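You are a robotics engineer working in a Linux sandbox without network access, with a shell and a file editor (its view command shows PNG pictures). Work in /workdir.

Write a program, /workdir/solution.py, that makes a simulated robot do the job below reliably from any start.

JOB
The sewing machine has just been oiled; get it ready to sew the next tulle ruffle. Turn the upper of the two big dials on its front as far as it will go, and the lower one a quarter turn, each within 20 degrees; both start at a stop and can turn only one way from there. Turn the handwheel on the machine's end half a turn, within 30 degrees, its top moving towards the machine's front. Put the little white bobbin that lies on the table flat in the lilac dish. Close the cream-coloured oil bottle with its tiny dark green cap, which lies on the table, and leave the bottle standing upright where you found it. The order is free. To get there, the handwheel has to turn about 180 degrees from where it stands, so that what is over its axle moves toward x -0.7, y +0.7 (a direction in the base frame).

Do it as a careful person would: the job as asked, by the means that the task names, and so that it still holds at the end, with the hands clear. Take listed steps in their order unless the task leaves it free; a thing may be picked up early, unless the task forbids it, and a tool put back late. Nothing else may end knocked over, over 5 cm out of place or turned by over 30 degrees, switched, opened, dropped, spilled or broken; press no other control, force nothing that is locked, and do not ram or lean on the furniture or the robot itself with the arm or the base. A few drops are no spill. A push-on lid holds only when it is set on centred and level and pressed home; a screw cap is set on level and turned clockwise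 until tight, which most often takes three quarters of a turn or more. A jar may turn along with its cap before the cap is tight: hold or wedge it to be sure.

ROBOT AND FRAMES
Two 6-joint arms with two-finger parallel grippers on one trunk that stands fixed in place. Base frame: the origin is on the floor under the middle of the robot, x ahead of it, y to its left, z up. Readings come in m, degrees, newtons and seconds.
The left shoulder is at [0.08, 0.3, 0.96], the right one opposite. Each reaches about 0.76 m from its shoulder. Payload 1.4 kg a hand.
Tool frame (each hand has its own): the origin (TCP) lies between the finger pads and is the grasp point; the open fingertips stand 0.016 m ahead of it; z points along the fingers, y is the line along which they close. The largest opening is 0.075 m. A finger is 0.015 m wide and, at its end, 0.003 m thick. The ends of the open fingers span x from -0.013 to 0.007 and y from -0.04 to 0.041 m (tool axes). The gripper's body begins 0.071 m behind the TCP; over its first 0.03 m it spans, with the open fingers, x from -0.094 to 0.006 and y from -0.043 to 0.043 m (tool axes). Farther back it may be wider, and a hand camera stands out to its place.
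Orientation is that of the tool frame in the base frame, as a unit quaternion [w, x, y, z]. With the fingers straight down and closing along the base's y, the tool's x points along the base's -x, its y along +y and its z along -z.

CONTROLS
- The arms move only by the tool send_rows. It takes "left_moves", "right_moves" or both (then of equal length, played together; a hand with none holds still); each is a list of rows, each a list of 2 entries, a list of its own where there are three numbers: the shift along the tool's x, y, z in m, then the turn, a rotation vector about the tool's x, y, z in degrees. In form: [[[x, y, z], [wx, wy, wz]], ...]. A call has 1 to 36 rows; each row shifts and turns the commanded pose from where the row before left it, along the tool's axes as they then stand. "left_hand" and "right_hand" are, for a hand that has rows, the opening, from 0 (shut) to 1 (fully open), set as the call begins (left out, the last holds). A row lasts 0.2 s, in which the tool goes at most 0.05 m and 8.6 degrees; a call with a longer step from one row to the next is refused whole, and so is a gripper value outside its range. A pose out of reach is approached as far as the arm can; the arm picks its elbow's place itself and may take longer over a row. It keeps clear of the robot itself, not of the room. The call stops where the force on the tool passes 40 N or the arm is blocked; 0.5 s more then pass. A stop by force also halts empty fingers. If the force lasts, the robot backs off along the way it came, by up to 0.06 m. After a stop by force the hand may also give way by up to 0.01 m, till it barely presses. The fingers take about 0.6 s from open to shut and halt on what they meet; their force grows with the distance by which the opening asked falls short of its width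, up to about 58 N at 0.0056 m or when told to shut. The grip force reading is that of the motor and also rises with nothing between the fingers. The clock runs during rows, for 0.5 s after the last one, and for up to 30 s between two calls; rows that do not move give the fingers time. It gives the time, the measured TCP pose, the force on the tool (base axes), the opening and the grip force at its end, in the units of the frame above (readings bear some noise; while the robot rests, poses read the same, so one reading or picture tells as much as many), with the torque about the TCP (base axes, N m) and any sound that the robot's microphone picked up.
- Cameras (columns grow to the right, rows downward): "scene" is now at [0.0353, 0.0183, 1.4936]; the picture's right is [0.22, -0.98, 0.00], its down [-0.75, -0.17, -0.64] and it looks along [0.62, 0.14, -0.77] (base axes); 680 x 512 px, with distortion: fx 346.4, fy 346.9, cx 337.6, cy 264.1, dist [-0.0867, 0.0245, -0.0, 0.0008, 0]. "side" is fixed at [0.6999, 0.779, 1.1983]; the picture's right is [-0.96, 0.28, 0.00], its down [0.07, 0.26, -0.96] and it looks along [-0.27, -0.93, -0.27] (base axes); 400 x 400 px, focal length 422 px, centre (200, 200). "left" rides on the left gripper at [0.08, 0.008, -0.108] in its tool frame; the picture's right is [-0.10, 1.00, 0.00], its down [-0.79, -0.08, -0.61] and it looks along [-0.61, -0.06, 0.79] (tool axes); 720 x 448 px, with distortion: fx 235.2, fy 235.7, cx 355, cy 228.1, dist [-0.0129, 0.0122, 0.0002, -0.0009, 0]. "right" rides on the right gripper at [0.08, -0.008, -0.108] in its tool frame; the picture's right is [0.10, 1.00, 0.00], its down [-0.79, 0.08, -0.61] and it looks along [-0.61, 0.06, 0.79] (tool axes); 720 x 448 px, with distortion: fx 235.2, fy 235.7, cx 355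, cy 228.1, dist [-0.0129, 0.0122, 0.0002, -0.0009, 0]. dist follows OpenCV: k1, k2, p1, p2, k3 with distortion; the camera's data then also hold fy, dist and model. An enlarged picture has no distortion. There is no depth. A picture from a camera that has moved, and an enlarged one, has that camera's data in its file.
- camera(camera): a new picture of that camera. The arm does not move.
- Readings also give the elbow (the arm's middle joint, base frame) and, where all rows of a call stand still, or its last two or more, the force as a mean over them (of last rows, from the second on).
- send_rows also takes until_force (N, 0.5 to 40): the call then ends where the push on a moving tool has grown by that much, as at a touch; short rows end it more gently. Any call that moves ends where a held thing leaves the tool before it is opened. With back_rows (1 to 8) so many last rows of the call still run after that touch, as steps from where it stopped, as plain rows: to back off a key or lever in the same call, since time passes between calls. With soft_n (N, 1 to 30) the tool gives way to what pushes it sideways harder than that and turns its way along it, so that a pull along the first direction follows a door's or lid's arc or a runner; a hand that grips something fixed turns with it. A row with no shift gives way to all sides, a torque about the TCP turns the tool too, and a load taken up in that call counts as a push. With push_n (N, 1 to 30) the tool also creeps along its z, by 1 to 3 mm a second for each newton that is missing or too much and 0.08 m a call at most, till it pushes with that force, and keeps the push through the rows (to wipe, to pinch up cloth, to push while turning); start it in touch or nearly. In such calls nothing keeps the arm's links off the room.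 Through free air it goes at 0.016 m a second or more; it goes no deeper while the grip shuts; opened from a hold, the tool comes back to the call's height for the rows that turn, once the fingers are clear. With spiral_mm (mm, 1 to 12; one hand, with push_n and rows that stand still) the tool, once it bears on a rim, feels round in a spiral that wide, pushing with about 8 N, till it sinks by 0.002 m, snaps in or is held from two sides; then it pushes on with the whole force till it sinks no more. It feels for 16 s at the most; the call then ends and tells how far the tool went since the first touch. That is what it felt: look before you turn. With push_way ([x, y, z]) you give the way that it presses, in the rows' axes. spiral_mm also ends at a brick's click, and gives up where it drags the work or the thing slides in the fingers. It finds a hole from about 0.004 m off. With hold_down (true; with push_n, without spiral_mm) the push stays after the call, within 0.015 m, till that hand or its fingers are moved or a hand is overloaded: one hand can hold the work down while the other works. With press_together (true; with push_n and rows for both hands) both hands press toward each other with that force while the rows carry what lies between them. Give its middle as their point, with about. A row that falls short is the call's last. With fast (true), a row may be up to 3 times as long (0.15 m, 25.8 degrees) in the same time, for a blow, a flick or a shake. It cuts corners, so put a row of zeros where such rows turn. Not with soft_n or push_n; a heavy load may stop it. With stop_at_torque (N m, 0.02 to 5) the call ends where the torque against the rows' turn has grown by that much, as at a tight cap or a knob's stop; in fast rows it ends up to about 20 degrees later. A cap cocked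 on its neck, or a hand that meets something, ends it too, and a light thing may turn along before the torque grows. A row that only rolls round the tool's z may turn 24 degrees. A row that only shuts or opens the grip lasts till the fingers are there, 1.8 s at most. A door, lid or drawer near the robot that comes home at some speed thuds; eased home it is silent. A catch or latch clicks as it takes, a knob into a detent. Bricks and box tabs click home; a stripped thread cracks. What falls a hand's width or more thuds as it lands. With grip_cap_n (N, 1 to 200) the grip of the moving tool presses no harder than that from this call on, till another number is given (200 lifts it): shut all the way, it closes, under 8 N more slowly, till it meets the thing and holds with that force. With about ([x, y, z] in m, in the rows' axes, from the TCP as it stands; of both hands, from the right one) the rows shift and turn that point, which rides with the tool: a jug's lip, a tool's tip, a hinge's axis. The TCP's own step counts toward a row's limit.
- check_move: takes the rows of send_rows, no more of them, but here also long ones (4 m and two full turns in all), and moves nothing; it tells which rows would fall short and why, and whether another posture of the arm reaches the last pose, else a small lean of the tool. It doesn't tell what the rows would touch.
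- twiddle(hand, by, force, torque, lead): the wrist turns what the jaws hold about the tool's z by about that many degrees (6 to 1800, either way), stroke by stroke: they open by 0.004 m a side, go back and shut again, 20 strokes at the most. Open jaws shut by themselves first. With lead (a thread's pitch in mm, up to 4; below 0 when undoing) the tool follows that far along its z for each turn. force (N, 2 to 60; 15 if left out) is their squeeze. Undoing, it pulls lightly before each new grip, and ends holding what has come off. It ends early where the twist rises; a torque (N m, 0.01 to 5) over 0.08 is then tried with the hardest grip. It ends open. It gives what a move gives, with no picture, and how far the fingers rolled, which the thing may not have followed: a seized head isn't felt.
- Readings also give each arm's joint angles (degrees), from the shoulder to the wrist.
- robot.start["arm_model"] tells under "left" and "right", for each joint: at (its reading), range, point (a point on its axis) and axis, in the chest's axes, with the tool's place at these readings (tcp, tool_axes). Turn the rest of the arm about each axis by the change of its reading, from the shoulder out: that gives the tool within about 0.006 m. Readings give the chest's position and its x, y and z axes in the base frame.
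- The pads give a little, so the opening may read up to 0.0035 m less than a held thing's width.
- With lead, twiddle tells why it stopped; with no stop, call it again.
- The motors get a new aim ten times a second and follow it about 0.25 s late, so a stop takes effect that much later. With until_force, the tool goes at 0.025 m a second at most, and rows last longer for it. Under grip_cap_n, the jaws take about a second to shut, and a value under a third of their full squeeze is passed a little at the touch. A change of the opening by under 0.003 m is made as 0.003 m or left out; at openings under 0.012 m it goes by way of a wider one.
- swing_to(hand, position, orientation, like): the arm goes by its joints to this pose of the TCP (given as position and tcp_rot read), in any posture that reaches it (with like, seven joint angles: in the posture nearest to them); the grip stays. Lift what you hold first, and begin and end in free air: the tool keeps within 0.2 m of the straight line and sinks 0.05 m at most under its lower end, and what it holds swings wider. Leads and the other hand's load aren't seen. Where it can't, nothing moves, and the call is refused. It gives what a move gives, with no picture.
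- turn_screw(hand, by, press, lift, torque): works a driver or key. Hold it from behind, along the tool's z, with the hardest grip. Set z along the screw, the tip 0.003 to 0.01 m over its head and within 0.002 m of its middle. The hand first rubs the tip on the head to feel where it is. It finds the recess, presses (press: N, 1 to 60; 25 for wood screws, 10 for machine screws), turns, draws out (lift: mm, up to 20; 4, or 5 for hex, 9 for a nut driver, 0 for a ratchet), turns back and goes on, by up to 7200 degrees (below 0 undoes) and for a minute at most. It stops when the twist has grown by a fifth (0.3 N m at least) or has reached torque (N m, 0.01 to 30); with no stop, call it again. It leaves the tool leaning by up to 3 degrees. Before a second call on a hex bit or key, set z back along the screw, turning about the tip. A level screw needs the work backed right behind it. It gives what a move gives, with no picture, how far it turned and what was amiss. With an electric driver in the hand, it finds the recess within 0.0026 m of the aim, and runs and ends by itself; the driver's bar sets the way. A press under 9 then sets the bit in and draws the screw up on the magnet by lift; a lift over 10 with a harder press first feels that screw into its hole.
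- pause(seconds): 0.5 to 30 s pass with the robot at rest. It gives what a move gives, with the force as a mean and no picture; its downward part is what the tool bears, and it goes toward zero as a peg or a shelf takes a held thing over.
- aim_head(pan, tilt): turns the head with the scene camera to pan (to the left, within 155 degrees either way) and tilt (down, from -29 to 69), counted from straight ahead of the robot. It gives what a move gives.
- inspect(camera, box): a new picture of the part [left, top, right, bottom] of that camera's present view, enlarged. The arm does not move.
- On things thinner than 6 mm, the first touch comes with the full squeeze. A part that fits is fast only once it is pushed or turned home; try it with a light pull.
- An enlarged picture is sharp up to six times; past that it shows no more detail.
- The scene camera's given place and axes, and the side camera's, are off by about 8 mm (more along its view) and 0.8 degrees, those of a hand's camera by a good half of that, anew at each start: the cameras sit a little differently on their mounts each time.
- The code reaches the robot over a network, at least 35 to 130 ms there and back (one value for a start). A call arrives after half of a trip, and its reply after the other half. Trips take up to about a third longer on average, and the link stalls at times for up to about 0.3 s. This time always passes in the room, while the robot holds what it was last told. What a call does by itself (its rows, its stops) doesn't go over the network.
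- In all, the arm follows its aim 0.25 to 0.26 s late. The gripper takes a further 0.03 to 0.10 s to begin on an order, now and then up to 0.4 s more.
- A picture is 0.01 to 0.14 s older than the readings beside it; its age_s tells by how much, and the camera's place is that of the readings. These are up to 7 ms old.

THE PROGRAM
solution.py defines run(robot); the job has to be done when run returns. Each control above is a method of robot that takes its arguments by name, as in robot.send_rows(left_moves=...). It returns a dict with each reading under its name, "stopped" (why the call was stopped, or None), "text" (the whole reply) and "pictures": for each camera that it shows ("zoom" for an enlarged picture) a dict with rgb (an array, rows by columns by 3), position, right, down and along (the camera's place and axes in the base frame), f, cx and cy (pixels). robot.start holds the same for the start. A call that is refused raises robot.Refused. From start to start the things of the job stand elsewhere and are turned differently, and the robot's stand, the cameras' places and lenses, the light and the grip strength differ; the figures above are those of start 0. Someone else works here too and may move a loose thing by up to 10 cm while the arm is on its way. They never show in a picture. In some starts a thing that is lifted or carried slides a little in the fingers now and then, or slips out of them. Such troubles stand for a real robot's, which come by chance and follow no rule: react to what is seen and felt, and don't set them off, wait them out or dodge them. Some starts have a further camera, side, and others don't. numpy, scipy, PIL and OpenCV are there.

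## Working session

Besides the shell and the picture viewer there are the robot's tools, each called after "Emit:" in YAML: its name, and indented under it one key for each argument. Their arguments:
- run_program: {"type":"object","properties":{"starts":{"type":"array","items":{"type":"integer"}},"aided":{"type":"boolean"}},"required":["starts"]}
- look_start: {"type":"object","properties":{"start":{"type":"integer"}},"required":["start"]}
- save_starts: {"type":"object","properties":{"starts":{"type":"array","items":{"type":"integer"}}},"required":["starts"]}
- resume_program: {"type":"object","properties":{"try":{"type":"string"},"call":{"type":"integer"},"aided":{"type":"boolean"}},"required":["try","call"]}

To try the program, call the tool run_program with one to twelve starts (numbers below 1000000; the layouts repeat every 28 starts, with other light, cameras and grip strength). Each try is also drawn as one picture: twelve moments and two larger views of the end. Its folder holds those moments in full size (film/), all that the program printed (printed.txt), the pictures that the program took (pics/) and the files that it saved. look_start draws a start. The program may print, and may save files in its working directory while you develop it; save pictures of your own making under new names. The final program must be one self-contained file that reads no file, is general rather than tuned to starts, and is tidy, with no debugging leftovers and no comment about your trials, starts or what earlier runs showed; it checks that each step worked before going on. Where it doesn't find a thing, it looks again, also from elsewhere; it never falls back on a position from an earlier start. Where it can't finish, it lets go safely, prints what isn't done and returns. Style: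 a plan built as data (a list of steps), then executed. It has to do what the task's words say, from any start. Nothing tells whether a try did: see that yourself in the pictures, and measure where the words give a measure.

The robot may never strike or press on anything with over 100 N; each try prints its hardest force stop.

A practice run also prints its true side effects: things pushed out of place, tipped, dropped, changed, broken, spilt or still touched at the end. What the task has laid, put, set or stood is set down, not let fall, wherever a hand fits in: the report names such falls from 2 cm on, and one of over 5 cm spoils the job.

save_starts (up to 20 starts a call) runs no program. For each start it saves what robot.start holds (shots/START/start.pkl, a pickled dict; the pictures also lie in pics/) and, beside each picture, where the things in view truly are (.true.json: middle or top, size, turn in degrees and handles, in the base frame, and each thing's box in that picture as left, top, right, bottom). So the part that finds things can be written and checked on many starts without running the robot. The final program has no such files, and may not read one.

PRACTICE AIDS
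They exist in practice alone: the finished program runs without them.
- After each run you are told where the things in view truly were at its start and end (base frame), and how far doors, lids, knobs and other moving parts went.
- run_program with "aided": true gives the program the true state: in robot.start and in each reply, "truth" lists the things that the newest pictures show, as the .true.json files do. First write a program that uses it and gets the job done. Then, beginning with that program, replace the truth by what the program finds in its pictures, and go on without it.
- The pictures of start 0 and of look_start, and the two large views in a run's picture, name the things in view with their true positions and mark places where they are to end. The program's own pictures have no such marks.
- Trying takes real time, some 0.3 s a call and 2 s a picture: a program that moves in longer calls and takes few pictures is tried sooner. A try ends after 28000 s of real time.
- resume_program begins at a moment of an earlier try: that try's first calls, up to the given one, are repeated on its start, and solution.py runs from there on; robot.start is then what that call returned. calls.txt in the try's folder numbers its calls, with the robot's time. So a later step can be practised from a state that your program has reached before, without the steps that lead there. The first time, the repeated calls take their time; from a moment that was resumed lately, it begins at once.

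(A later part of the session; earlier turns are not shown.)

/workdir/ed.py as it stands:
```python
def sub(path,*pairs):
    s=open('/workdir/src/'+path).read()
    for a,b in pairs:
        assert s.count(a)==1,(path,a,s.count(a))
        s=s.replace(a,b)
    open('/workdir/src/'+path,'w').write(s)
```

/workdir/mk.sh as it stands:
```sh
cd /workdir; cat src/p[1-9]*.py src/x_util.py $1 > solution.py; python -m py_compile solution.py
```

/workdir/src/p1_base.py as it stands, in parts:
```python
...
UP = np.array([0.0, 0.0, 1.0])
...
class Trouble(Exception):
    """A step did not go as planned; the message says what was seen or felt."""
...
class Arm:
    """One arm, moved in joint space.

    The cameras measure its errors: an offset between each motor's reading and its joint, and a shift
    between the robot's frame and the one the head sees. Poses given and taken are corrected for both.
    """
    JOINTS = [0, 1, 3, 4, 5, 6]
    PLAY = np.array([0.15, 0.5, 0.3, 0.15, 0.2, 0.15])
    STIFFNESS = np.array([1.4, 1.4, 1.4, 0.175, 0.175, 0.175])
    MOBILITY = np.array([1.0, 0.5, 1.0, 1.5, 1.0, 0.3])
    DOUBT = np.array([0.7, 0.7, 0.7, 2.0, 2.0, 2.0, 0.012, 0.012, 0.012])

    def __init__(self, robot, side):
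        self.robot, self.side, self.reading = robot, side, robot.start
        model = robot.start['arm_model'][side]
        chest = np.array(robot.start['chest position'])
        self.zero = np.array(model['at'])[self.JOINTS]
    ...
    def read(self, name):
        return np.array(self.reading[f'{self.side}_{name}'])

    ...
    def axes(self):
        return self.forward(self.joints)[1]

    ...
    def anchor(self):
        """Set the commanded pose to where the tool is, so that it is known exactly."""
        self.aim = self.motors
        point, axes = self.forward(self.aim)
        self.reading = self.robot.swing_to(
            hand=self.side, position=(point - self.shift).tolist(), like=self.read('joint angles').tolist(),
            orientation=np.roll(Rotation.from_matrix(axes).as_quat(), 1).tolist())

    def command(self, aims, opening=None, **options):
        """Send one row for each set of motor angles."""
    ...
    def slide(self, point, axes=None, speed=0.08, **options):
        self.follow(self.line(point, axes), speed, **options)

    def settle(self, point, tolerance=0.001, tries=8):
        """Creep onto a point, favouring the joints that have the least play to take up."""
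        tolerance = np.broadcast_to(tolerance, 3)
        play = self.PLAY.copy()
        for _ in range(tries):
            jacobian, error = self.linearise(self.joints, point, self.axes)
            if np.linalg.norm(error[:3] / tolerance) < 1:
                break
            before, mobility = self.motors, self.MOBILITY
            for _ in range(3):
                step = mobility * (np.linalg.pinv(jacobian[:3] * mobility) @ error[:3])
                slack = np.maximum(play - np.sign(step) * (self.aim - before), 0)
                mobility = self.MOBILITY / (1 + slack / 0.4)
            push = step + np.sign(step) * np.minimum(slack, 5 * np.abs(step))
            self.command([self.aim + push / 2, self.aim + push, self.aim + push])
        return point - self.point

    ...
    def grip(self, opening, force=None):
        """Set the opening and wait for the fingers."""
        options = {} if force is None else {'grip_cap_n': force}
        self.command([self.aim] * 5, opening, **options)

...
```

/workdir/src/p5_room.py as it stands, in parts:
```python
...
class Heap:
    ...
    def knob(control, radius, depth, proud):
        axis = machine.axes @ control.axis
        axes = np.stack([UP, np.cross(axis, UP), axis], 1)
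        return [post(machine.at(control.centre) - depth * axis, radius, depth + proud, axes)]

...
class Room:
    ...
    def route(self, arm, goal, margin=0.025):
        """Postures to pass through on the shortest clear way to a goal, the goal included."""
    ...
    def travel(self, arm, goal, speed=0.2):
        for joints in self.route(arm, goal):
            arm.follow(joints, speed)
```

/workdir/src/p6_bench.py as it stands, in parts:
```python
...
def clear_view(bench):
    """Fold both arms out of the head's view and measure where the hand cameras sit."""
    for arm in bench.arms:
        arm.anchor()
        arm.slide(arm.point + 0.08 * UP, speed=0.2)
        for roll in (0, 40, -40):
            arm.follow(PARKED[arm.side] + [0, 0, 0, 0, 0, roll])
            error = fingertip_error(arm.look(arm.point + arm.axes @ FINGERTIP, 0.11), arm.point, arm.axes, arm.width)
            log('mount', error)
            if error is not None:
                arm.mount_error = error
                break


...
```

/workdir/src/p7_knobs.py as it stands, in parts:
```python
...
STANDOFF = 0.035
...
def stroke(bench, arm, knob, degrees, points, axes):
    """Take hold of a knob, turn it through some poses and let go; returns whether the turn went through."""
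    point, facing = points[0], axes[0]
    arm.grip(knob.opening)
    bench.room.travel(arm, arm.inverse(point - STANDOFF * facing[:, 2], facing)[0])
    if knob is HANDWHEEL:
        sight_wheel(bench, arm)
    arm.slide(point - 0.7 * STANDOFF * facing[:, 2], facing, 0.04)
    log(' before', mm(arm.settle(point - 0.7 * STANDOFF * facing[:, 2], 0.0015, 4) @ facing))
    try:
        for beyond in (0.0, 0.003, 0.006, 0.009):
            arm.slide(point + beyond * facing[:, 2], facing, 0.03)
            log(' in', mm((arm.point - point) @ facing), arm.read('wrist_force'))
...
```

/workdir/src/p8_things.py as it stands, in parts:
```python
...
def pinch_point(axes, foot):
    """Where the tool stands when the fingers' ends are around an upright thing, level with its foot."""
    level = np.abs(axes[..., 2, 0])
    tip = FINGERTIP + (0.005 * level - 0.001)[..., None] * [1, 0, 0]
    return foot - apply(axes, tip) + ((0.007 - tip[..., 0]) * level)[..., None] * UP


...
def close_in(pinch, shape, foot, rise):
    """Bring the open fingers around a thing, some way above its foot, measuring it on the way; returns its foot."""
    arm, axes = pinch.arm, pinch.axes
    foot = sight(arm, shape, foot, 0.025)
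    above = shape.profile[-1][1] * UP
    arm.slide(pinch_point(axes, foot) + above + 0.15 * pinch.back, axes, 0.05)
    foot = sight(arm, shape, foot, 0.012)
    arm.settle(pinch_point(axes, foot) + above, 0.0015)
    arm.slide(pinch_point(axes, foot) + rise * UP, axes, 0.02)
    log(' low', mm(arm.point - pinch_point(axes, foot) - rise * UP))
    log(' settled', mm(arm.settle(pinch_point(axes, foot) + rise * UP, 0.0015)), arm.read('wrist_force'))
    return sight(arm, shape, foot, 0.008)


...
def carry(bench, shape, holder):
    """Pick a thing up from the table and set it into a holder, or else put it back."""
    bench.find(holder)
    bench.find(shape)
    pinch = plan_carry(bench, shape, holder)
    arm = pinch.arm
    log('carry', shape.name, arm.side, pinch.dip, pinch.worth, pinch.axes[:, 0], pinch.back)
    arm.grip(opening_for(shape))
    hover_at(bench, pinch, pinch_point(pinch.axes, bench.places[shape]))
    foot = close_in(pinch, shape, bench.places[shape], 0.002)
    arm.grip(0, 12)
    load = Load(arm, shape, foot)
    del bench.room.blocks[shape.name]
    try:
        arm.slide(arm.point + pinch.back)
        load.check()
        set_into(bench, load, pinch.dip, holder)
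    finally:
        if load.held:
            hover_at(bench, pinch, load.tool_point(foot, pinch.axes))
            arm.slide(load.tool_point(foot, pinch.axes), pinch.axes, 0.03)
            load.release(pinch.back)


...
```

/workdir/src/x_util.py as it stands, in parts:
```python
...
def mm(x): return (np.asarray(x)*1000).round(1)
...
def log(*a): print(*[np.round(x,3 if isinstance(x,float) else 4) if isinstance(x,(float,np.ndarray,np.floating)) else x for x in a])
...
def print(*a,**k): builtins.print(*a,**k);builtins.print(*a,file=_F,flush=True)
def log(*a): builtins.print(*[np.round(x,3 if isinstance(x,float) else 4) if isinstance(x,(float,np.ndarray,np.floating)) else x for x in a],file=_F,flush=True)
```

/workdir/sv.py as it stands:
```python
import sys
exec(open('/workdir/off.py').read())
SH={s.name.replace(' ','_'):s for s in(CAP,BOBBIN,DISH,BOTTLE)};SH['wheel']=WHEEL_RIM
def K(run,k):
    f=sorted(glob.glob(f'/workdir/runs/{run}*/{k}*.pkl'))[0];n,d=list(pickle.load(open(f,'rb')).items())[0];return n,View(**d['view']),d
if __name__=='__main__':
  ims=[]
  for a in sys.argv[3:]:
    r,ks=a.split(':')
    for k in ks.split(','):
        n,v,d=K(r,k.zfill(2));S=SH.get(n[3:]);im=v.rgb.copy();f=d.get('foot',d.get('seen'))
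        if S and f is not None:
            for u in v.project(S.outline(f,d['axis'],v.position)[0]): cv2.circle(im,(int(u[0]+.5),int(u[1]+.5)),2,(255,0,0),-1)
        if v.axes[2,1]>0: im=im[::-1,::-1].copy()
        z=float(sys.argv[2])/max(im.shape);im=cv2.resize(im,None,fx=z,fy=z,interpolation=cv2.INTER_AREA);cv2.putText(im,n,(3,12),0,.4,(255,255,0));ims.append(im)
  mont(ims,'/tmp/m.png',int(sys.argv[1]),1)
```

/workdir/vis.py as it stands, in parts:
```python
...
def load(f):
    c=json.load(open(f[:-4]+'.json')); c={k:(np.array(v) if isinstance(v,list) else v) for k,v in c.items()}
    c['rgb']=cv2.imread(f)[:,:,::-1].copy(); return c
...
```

```bash
cd /workdir && python - <<'E'
import pickle,numpy as np,glob
np.set_printoptions(precision=2,suppress=True,linewidth=200)
for f in sorted(glob.glob('runs/02[3-6]*/log.pkl')):
    L=pickle.load(open(f,'rb'))
    d=np.array([aims[-1]-m1 for side,a0,m0,aims,m1,F in L if len(aims)==3])
    if len(d): print(f[5:18],len(d),np.percentile(np.abs(d),90,0),np.abs(d).max(0))
E
```

```text
023_start0/lo 91 [0.3  0.85 1.38 0.88 0.45 0.26] [0.43 1.44 1.93 1.57 0.65 0.44]
023_start1/lo 75 [0.38 0.77 1.05 0.8  0.44 0.32] [0.46 1.26 1.52 1.25 0.57 0.44]
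023_start7/lo 22 [0.26 1.09 0.81 0.63 0.43 0.26] [0.33 1.22 1.25 0.64 0.75 0.38]
024_start56/l 56 [0.24 0.84 0.75 0.6  0.48 0.26] [0.32 1.15 1.04 0.8  0.64 0.53]
024_start57/l 56 [0.28 0.9  0.84 0.87 0.45 0.25] [0.36 2.58 1.54 1.22 0.81 0.43]
024_start58/l 42 [0.3  1.14 0.7  0.64 0.63 0.27] [0.43 1.28 1.18 1.15 0.77 0.35]
024_start59/l 102 [0.32 1.04 1.44 0.75 0.63 0.31] [0.48 1.27 2.02 1.53 0.82 0.42]
025_start60/l 63 [0.27 2.05 1.7  1.42 0.6  0.54] [0.36 2.53 2.59 1.98 0.82 0.72]
025_start84/l 32 [0.33 0.92 0.76 0.85 0.34 0.32] [0.37 1.16 0.97 2.14 0.48 0.37]
025_start86/l 42 [0.38 1.07 1.25 0.84 0.63 0.74] [0.42 1.22 1.74 1.13 0.67 0.79]
025_start87/l 39 [0.39 0.96 0.9  3.   0.59 0.26] [0.48 1.13 1.03 3.86 0.66 0.43]
026_start112/ 42 [0.32 0.92 0.78 0.47 0.57 0.41] [0.43 1.79 1.12 0.85 0.65 0.57]
026_start114/ 110 [0.77 2.7  3.39 7.69 3.52 0.72] [ 1.57  3.94  4.16 10.13  5.17  2.43]
026_start115/ 43 [0.39 1.02 1.27 0.73 0.95 0.51] [0.61 1.24 2.15 0.97 1.12 0.67]
```

```bash
cd /workdir && python - <<'E'
from ed import sub
sub('p1_base.py',
("    STIFFNESS = np","    MOST_LAG = np.array([0.8, 2.0, 2.2, 1.8, 1.2, 1.0])\n    STIFFNESS = np"),
("""        \"\"\"Creep onto a point, favouring the joints that have the least play to take up.\"\"\"
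        tolerance = np.broadcast_to(tolerance, 3)
        play = self.PLAY.copy()
""","""        \"\"\"Creep onto a point, favouring the joints that have the least play to take up, and never pressing hard.\"\"\"
"""),
("np.linalg.norm(error[:3] / tolerance) < 1","np.linalg.norm(error[:3]) < tolerance"),
("np.maximum(play - np.sign","np.maximum(self.PLAY - np.sign"),
("""            push = step + np.sign(step) * np.minimum(slack, 5 * np.abs(step))
            self.command([self.aim + push / 2, self.aim + push, self.aim + push])
""","""            aim = self.aim + step + np.sign(step) * np.minimum(slack, 5 * np.abs(step))
            aim = np.clip(aim, before - self.MOST_LAG, before + self.MOST_LAG)
            self.command([(self.aim + aim) / 2, aim, aim])
"""))
sub('p5_room.py',("""        for joints in self.route(arm, goal):
""","""        arm.anchor()
        for joints in self.route(arm, goal):
"""))
sub('p7_knobs.py',("""        arm.grip(knob.opening)
        arm.slide(arm.point - STANDOFF * arm.axes[:, 2])""","""        log(' text', arm.reading['stopped'], arm.reading['text'][:160].replace('\\n', ' '))
        arm.grip(knob.opening)
        arm.anchor()
        arm.slide(arm.point - STANDOFF * arm.axes[:, 2])"""))
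sub('p8_things.py',("""        if load.held:
            hover_at""","""        if load.held:
            arm.slide(arm.point + 0.03 * UP)
            hover_at"""),
("""    log(' settled', mm(arm.settle(pinch_point(axes, foot) + rise * UP, 0.0015)), arm.read('wrist_force'))
""","""    miss = arm.settle(pinch_point(axes, foot) + rise * UP, 0.0015)
    log(' settled', mm(miss), arm.read('wrist_force'))
    if np.linalg.norm(miss) > 0.005:
        arm.slide(arm.point + pinch.back)
        raise Trouble(f'the fingers do not get around the {shape.name}')
"""))
E
sh mk.sh /dev/null; python -c "import solution"
```

```text
(no output)
```

Emit:
run_program:
  starts: [88,89,92,93]

```text
start 88: the program ran to its end; ended at 557 s after 341 calls; force stops 0; side effects: none; picture: runs/027_start88/film.png
truly, at the start (base frame, m): stitch length dial middle [0.772, 0.103, 0.971], turned to 0.0 degrees (shut 0.0, open 180.0); stitch pattern dial middle [0.77, 0.101, 0.873], turned to 0.0 degrees (shut 0.0, open 180.0); handwheel middle [0.769, -0.012, 0.964], turned to 0.0 degrees (shut 0.0, open 360.0); wound bobbin middle [0.353, 0.117, 0.756], turned 98.0 degrees; lilac dish top [0.466, 0.125, 0.754], turned 2.0 degrees; machine oil bottle middle [0.455, -0.016, 0.818], turned -106.0 degrees; lilac dish middle [0.466, 0.125, 0.761], turned 2.0 degrees; starch spray bottle middle [0.627, -0.172, 0.865], turned 173.0 degrees; starch spray trigger middle [0.63, -0.15, 0.94], turned to -0.0 degrees (shut 0.0, open 22.0); gathered tulle ruffle middle [0.681, 0.338, 0.78], its own corners [[0.586, 0.308, 0.751], [0.715, 0.427, 0.786], [0.722, 0.435, 0.812], [0.605, 0.328, 0.816]], 44% lying open; starch spray bottle middle [0.709, -0.169, 0.865], turned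 177.0 degrees; starch spray trigger middle [0.71, -0.148, 0.94], turned to -0.0 degrees (shut 0.0, open 22.0); sewing machine plug middle [0.272, 0.06, 0.668], turned -45.0 degrees; oil bottle cap middle [0.665, -0.085, 0.757], turned -135.0 degrees; flowered saucer middle [0.639, 0.029, 0.764], turned -135.0 degrees; power switch middle [0.746, 0.027, 0.861], turned to 14.0 degrees (shut -14.0, open 14.0)
truly, at the end (base frame, m): stitch length dial middle [0.772, 0.103, 0.971], turned to 179.9 degrees (shut 0.0, open 180.0); stitch pattern dial middle [0.77, 0.101, 0.873], turned to 90.1 degrees (shut 0.0, open 180.0); handwheel middle [0.769, -0.012, 0.964], turned to 184.0 degrees (shut 0.0, open 360.0); wound bobbin middle [0.465, 0.125, 0.76], turned 103.0 degrees; lilac dish top [0.466, 0.125, 0.754], turned 2.0 degrees; machine oil bottle middle [0.452, -0.019, 0.818], turned -104.0 degrees; starch spray trigger middle [0.63, -0.15, 0.94], turned to -0.0 degrees (shut 0.0, open 22.0); starch spray bottle middle [0.627, -0.172, 0.865], turned 173.0 degrees; starch spray trigger middle [0.71, -0.148, 0.94], turned to -0.0 degrees (shut 0.0, open 22.0); oil bottle cap middle [0.452, -0.019, 0.883], turned -72.0 degrees; starch spray bottle middle [0.709, -0.169, 0.865], turned 177.0 degrees; tulle roll middle [0.615, -0.742, 1.22], turned -135.0 degrees
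truly, parts that move: stitch length dial turns from 0 (shut) to 180 (open) degrees: 0 at the start, 0 to 179.9 on the way, 179.9 at the end; stitch pattern dial turns from 0 (shut) to 180 (open) degrees: 0 at the start, 0 to 90.8 on the way, 90.1 at the end; handwheel turns from 0 (shut) to 360 (open) degrees: 0 at the start, 0 to 184 on the way, 184 at the end; starch spray trigger turns from 0 (shut) to 22 (open) degrees: -0 at the start, -0 to -0 on the way, -0 at the end; starch spray trigger turns from 0 (shut) to 22 (open) degrees: -0 at the start, -0 to -0 on the way, -0 at the end; power switch turns from -14 (shut) to 14 (open) degrees: 14 at the start, 14 to 14 on the way, 14 at the end; bobbin winder slides from 0 (shut) to 8 (open) mm: 0 at the start, 0 to 0 on the way, 0 at the end; speed slider slides from 22 (shut) to 44 (open) mm: 22 at the start, 22 to 22 on the way, 22 at the end

start 89: the program ran to its end; ended at 498 s after 312 calls; force stops 0; side effects: none; picture: runs/027_start89/film.png
truly, at the start (base frame, m): stitch length dial middle [0.666, 0.138, 0.971], turned to 0.0 degrees (shut 0.0, open 180.0); stitch pattern dial middle [0.664, 0.137, 0.873], turned to 0.0 degrees (shut 0.0, open 180.0); handwheel middle [0.663, 0.024, 0.964], turned to 0.0 degrees (shut 0.0, open 360.0); wound bobbin middle [0.322, 0.037, 0.756], turned -128.0 degrees; lilac dish top [0.238, 0.144, 0.754], turned 122.0 degrees; machine oil bottle middle [0.396, -0.091, 0.818], turned 149.0 degrees; starch spray bottle middle [0.521, -0.136, 0.865], turned 173.0 degrees; gathered tulle ruffle middle [0.575, 0.373, 0.78], its own corners [[0.48, 0.344, 0.751], [0.609, 0.463, 0.786], [0.616, 0.47, 0.812], [0.499, 0.363, 0.816]], 44%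 lying open; starch spray trigger middle [0.524, -0.115, 0.94], turned to -0.0 degrees (shut 0.0, open 22.0); lilac dish middle [0.238, 0.144, 0.761], turned 122.0 degrees; starch spray bottle middle [0.603, -0.134, 0.865], turned 177.0 degrees; starch spray trigger middle [0.604, -0.112, 0.94], turned to -0.0 degrees (shut 0.0, open 22.0); flowered saucer middle [0.533, 0.064, 0.764], turned -135.0 degrees; oil bottle cap middle [0.559, -0.049, 0.757], turned -135.0 degrees; power switch middle [0.64, 0.063, 0.861], turned to 14.0 degrees (shut -14.0, open 14.0); bobbin winder middle [0.676, 0.085, 1.029], slid to 0.0 (shut 0.0, open 0.008)
truly, at the end (base frame, m): stitch length dial middle [0.666, 0.138, 0.971], turned to 179.8 degrees (shut 0.0, open 180.0); stitch pattern dial middle [0.664, 0.137, 0.873], turned to 90.1 degrees (shut 0.0, open 180.0); handwheel middle [0.663, 0.024, 0.964], turned to 193.3 degrees (shut 0.0, open 360.0); wound bobbin middle [0.236, 0.147, 0.76], turned -132.0 degrees; lilac dish top [0.238, 0.144, 0.754], turned 122.0 degrees; machine oil bottle middle [0.395, -0.091, 0.818], turned 149.0 degrees; starch spray trigger middle [0.524, -0.115, 0.94], turned to -0.0 degrees (shut 0.0, open 22.0); oil bottle cap middle [0.395, -0.091, 0.883], turned -79.0 degrees; starch spray bottle middle [0.521, -0.136, 0.865], turned 173.0 degrees; starch spray trigger middle [0.604, -0.112, 0.94], turned to -0.0 degrees (shut 0.0, open 22.0); tulle roll middle [0.509, -0.707, 1.22], turned -135.0 degrees; starch spray bottle middle [0.603, -0.134, 0.865], turned 177.0 degrees
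truly, parts that move: stitch length dial turns from 0 (shut) to 180 (open) degrees: 0 at the start, 0 to 179.8 on the way, 179.8 at the end; stitch pattern dial turns from 0 (shut) to 180 (open) degrees: 0 at the start, 0 to 91.2 on the way, 90.1 at the end; handwheel turns from 0 (shut) to 360 (open) degrees: 0 at the start, 0 to 193.3 on the way, 193.3 at the end; starch spray trigger turns from 0 (shut) to 22 (open) degrees: -0 at the start, -0 to -0 on the way, -0 at the end; starch spray trigger turns from 0 (shut) to 22 (open) degrees: -0 at the start, -0 to -0 on the way, -0 at the end; power switch turns from -14 (shut) to 14 (open) degrees: 14 at the start, 14 to 14 on the way, 14 at the end; bobbin winder slides from 0 (shut) to 8 (open) mm: 0 at the start, 0 to 0 on the way, 0 at the end; starch spray trigger turns from 0 (shut) to 22 (open) degrees: -0 at the start, -0 to -0 on the way, -0 at the end

start 92: the program ran to its end; ended at 487 s after 293 calls; force stops 0; side effects: none; picture: runs/027_start92/film.png
truly, at the start (base frame, m): stitch length dial middle [0.666, 0.138, 0.971], turned to 0.0 degrees (shut 0.0, open 180.0); stitch pattern dial middle [0.664, 0.137, 0.873], turned to 0.0 degrees (shut 0.0, open 180.0); handwheel middle [0.663, 0.024, 0.964], turned to 0.0 degrees (shut 0.0, open 360.0); wound bobbin middle [0.28, 0.007, 0.756], turned 118.0 degrees; lilac dish top [0.334, 0.233, 0.754], turned 28.0 degrees; machine oil bottle middle [0.356, 0.028, 0.818], turned 46.0 degrees; lilac dish middle [0.334, 0.233, 0.761], turned 28.0 degrees; starch spray bottle middle [0.521, -0.136, 0.865], turned 173.0 degrees; gathered tulle ruffle middle [0.575, 0.373, 0.78], its own corners [[0.48, 0.344, 0.751],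 [0.609, 0.463, 0.786], [0.616, 0.47, 0.812], [0.499, 0.363, 0.816]], 44% lying open; starch spray trigger middle [0.524, -0.115, 0.94], turned to -0.0 degrees (shut 0.0, open 22.0); starch spray bottle middle [0.603, -0.134, 0.865], turned 177.0 degrees; starch spray trigger middle [0.604, -0.112, 0.94], turned to -0.0 degrees (shut 0.0, open 22.0); flowered saucer middle [0.533, 0.064, 0.764], turned -135.0 degrees; oil bottle cap middle [0.559, -0.049, 0.757], turned -135.0 degrees; power switch middle [0.64, 0.063, 0.861], turned to 14.0 degrees (shut -14.0, open 14.0); bobbin winder middle [0.676, 0.085, 1.029], slid to 0.0 (shut 0.0, open 0.008)
truly, at the end (base frame, m): stitch length dial middle [0.666, 0.138, 0.971], turned to 179.5 degrees (shut 0.0, open 180.0); stitch pattern dial middle [0.664, 0.137, 0.873], turned to 89.9 degrees (shut 0.0, open 180.0); handwheel middle [0.663, 0.024, 0.964], turned to 186.5 degrees (shut 0.0, open 360.0); wound bobbin middle [0.331, 0.234, 0.76], turned -161.0 degrees; lilac dish top [0.334, 0.233, 0.754], turned 28.0 degrees; machine oil bottle middle [0.357, 0.029, 0.818], turned 47.0 degrees; starch spray trigger middle [0.524, -0.115, 0.94], turned to -0.0 degrees (shut 0.0, open 22.0); starch spray bottle middle [0.521, -0.136, 0.865], turned 173.0 degrees; starch spray trigger middle [0.604, -0.112, 0.94], turned to -0.0 degrees (shut 0.0, open 22.0); tulle roll middle [0.509, -0.707, 1.22], turned -135.0 degrees; starch spray bottle middle [0.603, -0.134, 0.865], turned 177.0 degrees
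truly, parts that move: stitch length dial turns from 0 (shut) to 180 (open) degrees: 0 at the start, 0 to 179.5 on the way, 179.5 at the end; stitch pattern dial turns from 0 (shut) to 180 (open) degrees: 0 at the start, 0 to 89.9 on the way, 89.9 at the end; handwheel turns from 0 (shut) to 360 (open) degrees: 0 at the start, 0 to 186.5 on the way, 186.5 at the end; starch spray trigger turns from 0 (shut) to 22 (open) degrees: -0 at the start, -0 to -0 on the way, -0 at the end; starch spray trigger turns from 0 (shut) to 22 (open) degrees: -0 at the start, -0 to -0 on the way, -0 at the end; power switch turns from -14 (shut) to 14 (open) degrees: 14 at the start, 14 to 14 on the way, 14 at the end; bobbin winder slides from 0 (shut) to 8 (open) mm: 0 at the start, 0 to 0 on the way, 0 at the end; starch spray trigger turns from 0 (shut) to 22 (open) degrees: -0 at the start, -0 to -0 on the way, -0 at the end

start 93: the program ran to its end; ended at 506 s after 317 calls; force stops 1, the hardest at 40 N; side effects: none; picture: runs/027_start93/film.png
truly, at the start (base frame, m): stitch length dial middle [0.666, 0.138, 0.971], turned to 0.0 degrees (shut 0.0, open 180.0); stitch pattern dial middle [0.664, 0.137, 0.873], turned to 0.0 degrees (shut 0.0, open 180.0); handwheel middle [0.663, 0.024, 0.964], turned to 0.0 degrees (shut 0.0, open 360.0); wound bobbin middle [0.226, 0.109, 0.756], turned -30.0 degrees; lilac dish top [0.37, 0.17, 0.754], turned -72.0 degrees; machine oil bottle middle [0.352, 0.057, 0.818], turned -163.0 degrees; lilac dish middle [0.37, 0.17, 0.761], turned -72.0 degrees; starch spray bottle middle [0.521, -0.136, 0.865], turned 173.0 degrees; gathered tulle ruffle middle [0.575, 0.373, 0.78], its own corners [[0.48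, 0.344, 0.751], [0.609, 0.463, 0.786], [0.616, 0.47, 0.812], [0.499, 0.363, 0.816]], 44% lying open; starch spray trigger middle [0.524, -0.115, 0.94], turned to -0.0 degrees (shut 0.0, open 22.0); starch spray bottle middle [0.603, -0.134, 0.865], turned 177.0 degrees; starch spray trigger middle [0.604, -0.112, 0.94], turned to -0.0 degrees (shut 0.0, open 22.0); flowered saucer middle [0.533, 0.064, 0.764], turned -135.0 degrees; oil bottle cap middle [0.559, -0.049, 0.757], turned -135.0 degrees; power switch middle [0.64, 0.063, 0.861], turned to 14.0 degrees (shut -14.0, open 14.0); bobbin winder middle [0.676, 0.085, 1.029], slid to 0.0 (shut 0.0, open 0.008)
truly, at the end (base frame, m): stitch length dial middle [0.666, 0.138, 0.971], turned to 179.5 degrees (shut 0.0, open 180.0); stitch pattern dial middle [0.664, 0.137, 0.873], turned to 90.1 degrees (shut 0.0, open 180.0); handwheel middle [0.663, 0.024, 0.964], turned to 186.4 degrees (shut 0.0, open 360.0); wound bobbin middle [0.366, 0.173, 0.76], turned 11.0 degrees; lilac dish top [0.37, 0.17, 0.754], turned -72.0 degrees; machine oil bottle middle [0.348, 0.055, 0.818], turned -164.0 degrees; starch spray trigger middle [0.524, -0.115, 0.94], turned to -0.0 degrees (shut 0.0, open 22.0); starch spray trigger middle [0.604, -0.112, 0.94], turned to -0.0 degrees (shut 0.0, open 22.0); starch spray bottle middle [0.521, -0.136, 0.865], turned 173.0 degrees; tulle roll middle [0.509, -0.707, 1.22], turned -135.0 degrees; starch spray bottle middle [0.603, -0.134, 0.865], turned 177.0 degrees
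truly, parts that move: stitch length dial turns from 0 (shut) to 180 (open) degrees: 0 at the start, 0 to 179.5 on the way, 179.5 at the end; stitch pattern dial turns from 0 (shut) to 180 (open) degrees: 0 at the start, 0 to 90.5 on the way, 90.1 at the end; handwheel turns from 0 (shut) to 360 (open) degrees: 0 at the start, 0 to 186.4 on the way, 186.4 at the end; starch spray trigger turns from 0 (shut) to 22 (open) degrees: -0 at the start, -0 to -0 on the way, -0 at the end; starch spray trigger turns from 0 (shut) to 22 (open) degrees: -0 at the start, -0 to -0 on the way, -0 at the end; power switch turns from -14 (shut) to 14 (open) degrees: 14 at the start, 14 to 14 on the way, 14 at the end; bobbin winder slides from 0 (shut) to 8 (open) mm: 0 at the start, 0 to 0 on the way, 0 at the end; starch spray trigger turns from 0 (shut) to 22 (open) degrees: -0 at the start, -0 to -0 on the way, -0 at the end
close the oil bottle: the left arm was stopped (stopped in row 5 (left hand): the force on the tool passed its limit at 40 N (the readings are from after the stop); the commanded pose is now the measured one)
```

```bash
cd /workdir && for s in 92 93; do echo == $s; sed -n '/carry cap/,$p' runs/027_start$s/log.txt | grep -v -e "^  fit" -e "^spot" -e "^machine" -e "^read" -e "^wheel"| cut -c1-140; done; grep -h " text" runs/027_start*/log.txt | cut -c1-110 | sort | uniq -c | sort -rn | grep -v "None time_s" | head -5
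```

```text
== 92
carry cap left 55 0.013 [-0.6275  0.5265 -0.5736] [-0.0308  0.0258  0.0573]
 low [ 1.3 -0.8  4.8]
 settled [ 0.2  0.9 -0.7] [-3.6  1.7 -0.4]
 held [ 7.6  0.  20.4] [ 7.   0.3 20.1] 0.011 0.428 33_cap
 over [-0.2 -0.1  0.4] 
 held [ 7.   0.3 20.1] [ 6.7  0.1 20.5] 0.011 0.541 35_cap
 down [ 0.9 -0.5  0. ] [-0.8  0.1  2.1] 
press left 90 0.024 [-0.9659  0.2588 -0.    ]
 low [-0.4  0.2 -1.3]
 settled [ 0.4 -0.2  1.3] [ 4.7 -3.   1.4]
 push 8 [-0.4 -0.9 -1.6] [-2.1  1.8  7.7] 0.011
 push 16 [ 0.   0.4 -3.5] [ 0.2 -0.5 16. ] 0.011
 push 24 [ 0.1  1.  -4.6] [ 1.5 -2.3 23.4] 0.011
 push 30 [-1.8  1.2 -7. ] [ 0.6 -0.9 28.9] 0.011
 push 15 [-0.5  0.2 -4.5] [ 2.5 -0.9 15.4] 0.011
 push 0 [-0.4 -0.3 -2.8] [ 1.1 -0.6  0. ] 0.011
 lift [ 0.2 -0.9  1.2] [0.3551 0.0314 0.7616] 
 lift [ 0.7 -0.1  7.6] [0.3555 0.0326 0.7679] 
 back [0.1 1.  0. ]
seated cap [-1.6 -0.4  0. ] 0.882 43_cap
seated bobbin [-2.4  0.4  0. ] 0.779 47_bobbin
seated cap [-1.6 -0.4  0. ] 0.88 49_cap
== 93
carry cap right 50 0.008 [-0.6275  0.4394 -0.6428] [-0.0196  0.0137  0.0658]
 low [-3.  -0.7 -1. ]
 settled [ 0.7  0.2 -1.1] [-3.  -3.1  1.4]
 held [ 7.7  0.  19.1] [ 6.2 -0.6 20.5] 0.011 0.607 33_cap
 over [-0.9  0.2 -0.4] 
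 held [ 6.2 -0.6 20.5] [ 6.  -0.7 20.2] 0.011 0.655 35_cap
 down [0.8 1.1 0.4] [ 0.1 -0.2  2.1] 
press left 90 0.024 [-0.766   0.6428 -0.    ]
 low [-0.1  0.6 -0.3]
 settled [ 0.1 -0.6  0.3] [ 3.  -2.3  0.1]
 push 8 [ 1.3 -0.2 -1.7] [ 3.7 -4.   8.9] 0.011
 push 16 [ 1.4  0.3 -4. ] [ 2.1 -2.1 15.8] 0.011
 push 24 [ 1.3  0.2 -6.1] [ 1.4 -1.3 23.6] 0.011
 back [0.2 0.5 0.8]
close the oil bottle: the left arm was stopped (stopped in row 5 (left hand): the force on the tool passed its limit at 40 N (the readings a
seated cap [-0.4 -0.2  0. ] 0.857 41_cap
press left 90 0.024 [-0.766   0.6428 -0.    ]
 low [-0.2  1.3  1.6]
 settled [ 1.1 -0.1 -0.1] [-0.1 -0.7  1.8]
 push 8 [ 0.4  0.6 -1.4] [0.5 0.3 8.2] 0.011
 push 16 [ 0.7  1.  -2.5] [-3.   3.6 13.1] 0.011
 push 24 [ 0.9  1.1 -3.6] [ 0.4 -0.4 22.6] 0.011
 push 30 [-0.8  1.3 -5.8] [-0.8  0.2 28.4] 0.011
 push 15 [ 0.4  0.8 -2.8] [-0.8  0.5 15.3] 0.011
 push 0 [ 0.3  1.2 -0.5] [-3.7  4.8 -0.9] 0.011
 lift [-0.1  0.3 -0.4] [0.339  0.0623 0.7516] 
 lift [-0.4  0.4  8.9] [0.3383 0.0621 0.7609] 
 back [-0.1 -0.4 -0.6]
seated cap [-1.6 -0.3  0. ] 0.863 48_cap
seated bobbin [-3.5  2.3  0. ] 0.798 52_bobbin
seated cap [-1.5 -0.3  0. ] 0.863 54_cap
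```

View /workdir/runs/027_start93/film.png

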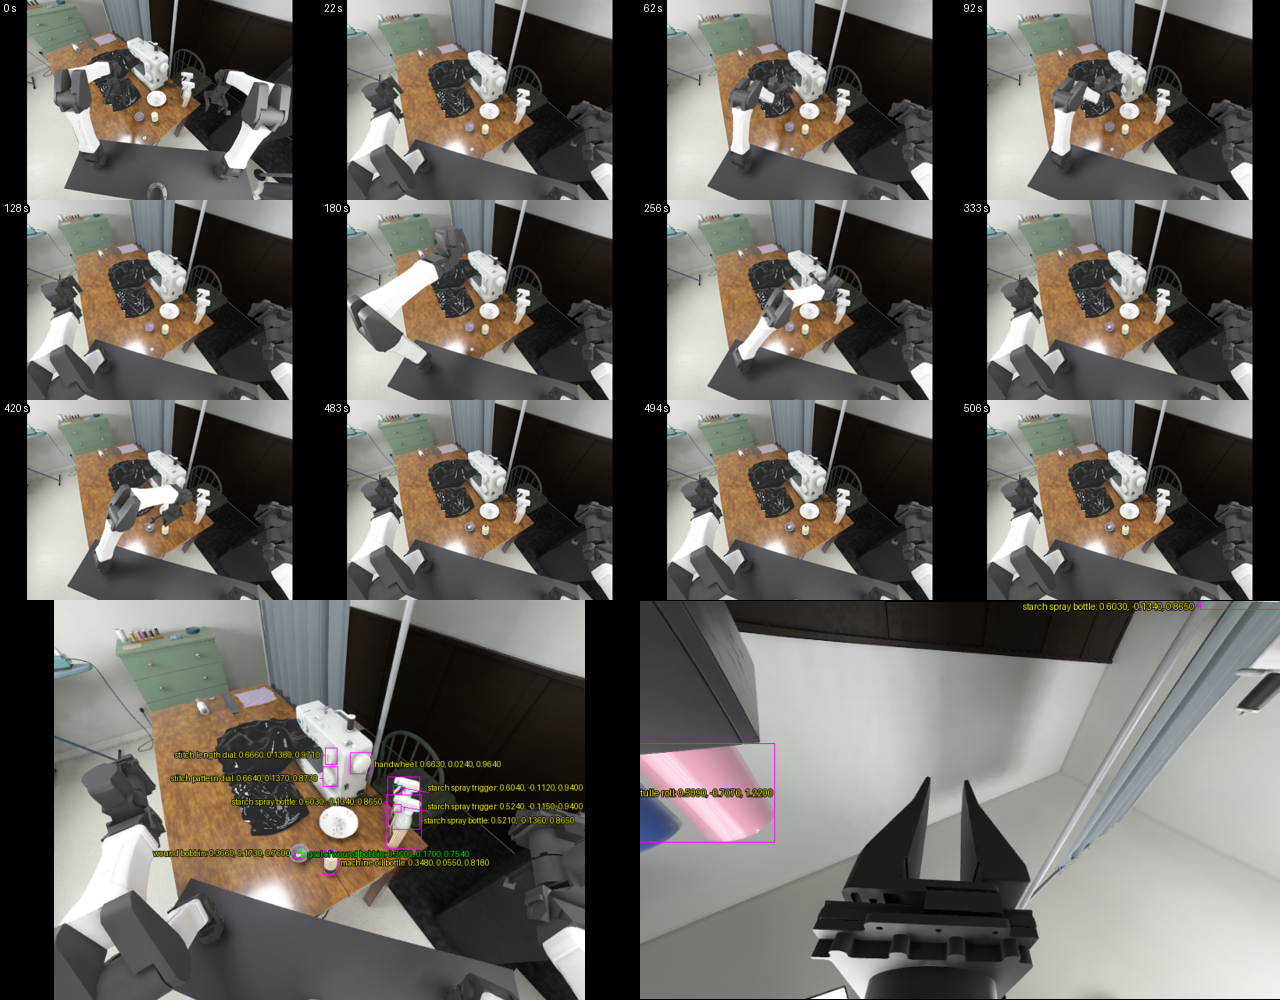

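```bash
cd /workdir && python sv.py 6 210 027_start92:41,42,49 027_start93:46,47,54; ls runs/027_start92/*.pkl | tail -12 | xargs -n1 basename | tr '\n' ' '; grep -h " text" runs/027_start*/log.txt | cut -c1-200 | grep -v "None time" | head -5
```

```text
39_cap.pkl 40_oil_bottle.pkl 41_oil_bottle.pkl 42_oil_bottle.pkl 43_cap.pkl 44_wheel.pkl 45_read.pkl 46_dish.pkl 47_bobbin.pkl 48_oil_bottle.pkl 49_cap.pkl log.pkl 
```

View /tmp/m.png

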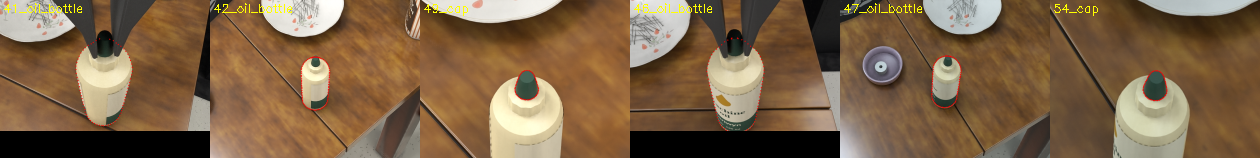

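```bash
cd /workdir && python - <<'E'
import glob,re,numpy as np
for f in sorted(glob.glob('runs/02[3-7]*/log.txt')):
    t=open(f).read();out=[]
    for l in t.split('\n'):
        m=re.match(r'  fit (.*?) \[(.*?)\] ([-\d.]+)',l)
        if m:
            v=np.array(m[2].split(),float)
            if np.linalg.norm(v)>13 or float(m[3])<.5: out.append(l.strip())
        m=re.match(r' held \[(.*?)\] \[(.*?)\] ([-\d.]+) ([-\d.]+)',l)
        if m:
            v=np.array(m[2].split(),float)-np.array(m[1].split(),float)
            if np.linalg.norm(v)>3: out.append(l.strip())
        if 'thud' in l: out.append(l[:80])
    print(f[5:-8],out[:6])
E
```

```text
023_start0 ['fit bobbin [-2.9  0.  13. ] 0.903 18_bobbin', 'fit dish [-0.1  2.9 14.7] 0.717 21_dish', "SOUND {} ['heard: thud, thud, thud']", "SOUND {} ['heard: thud']"]
023_start1 []
023_start7 []
024_start56 ['fit dish [-0.1  2.5 14.1] 0.753 15_dish', 'held [ 9.4 -0.7 17.3] [13.1 -1.2 14.8] 0.01 0.561 32_cap']
024_start57 ['held [ 4.1  0.  19.4] [ 5.   1.7 23.8] 0.009 0.354 31_cap']
024_start58 ['fit oil bottle [-6.5  0.  13.8] 0.78 38_oil_bottle']
024_start59 ['fit cap [ -7.7 -11.   -1.7] 0.743 38_cap', 'held [ 7.   0.  16.8] [ 7.6  0.1 19.9] 0.011 0.558 42_cap']
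025_start60 ['held [-2.6 -0.  15.7] [-2.8 -3.5 15.8] 0.02 0.716 18_bobbin']
025_start84 ['held [ 0.6 -0.  18.5] [-0.8 -3.2 20.6] 0.018 0.552 22_bobbin']
025_start86 []
025_start87 []
026_start112 []
026_start114 ['held [-0.3 -0.  20.5] [-3.9 -0.2 23.7] 0.019 0.564 112_bobbin']
026_start115 ['held [ 8.4 -0.  17.7] [ 4.   1.2 22.1] 0.01 0.452 38_cap']
027_start88 []
027_start89 []
027_start92 []
027_start93 []
```

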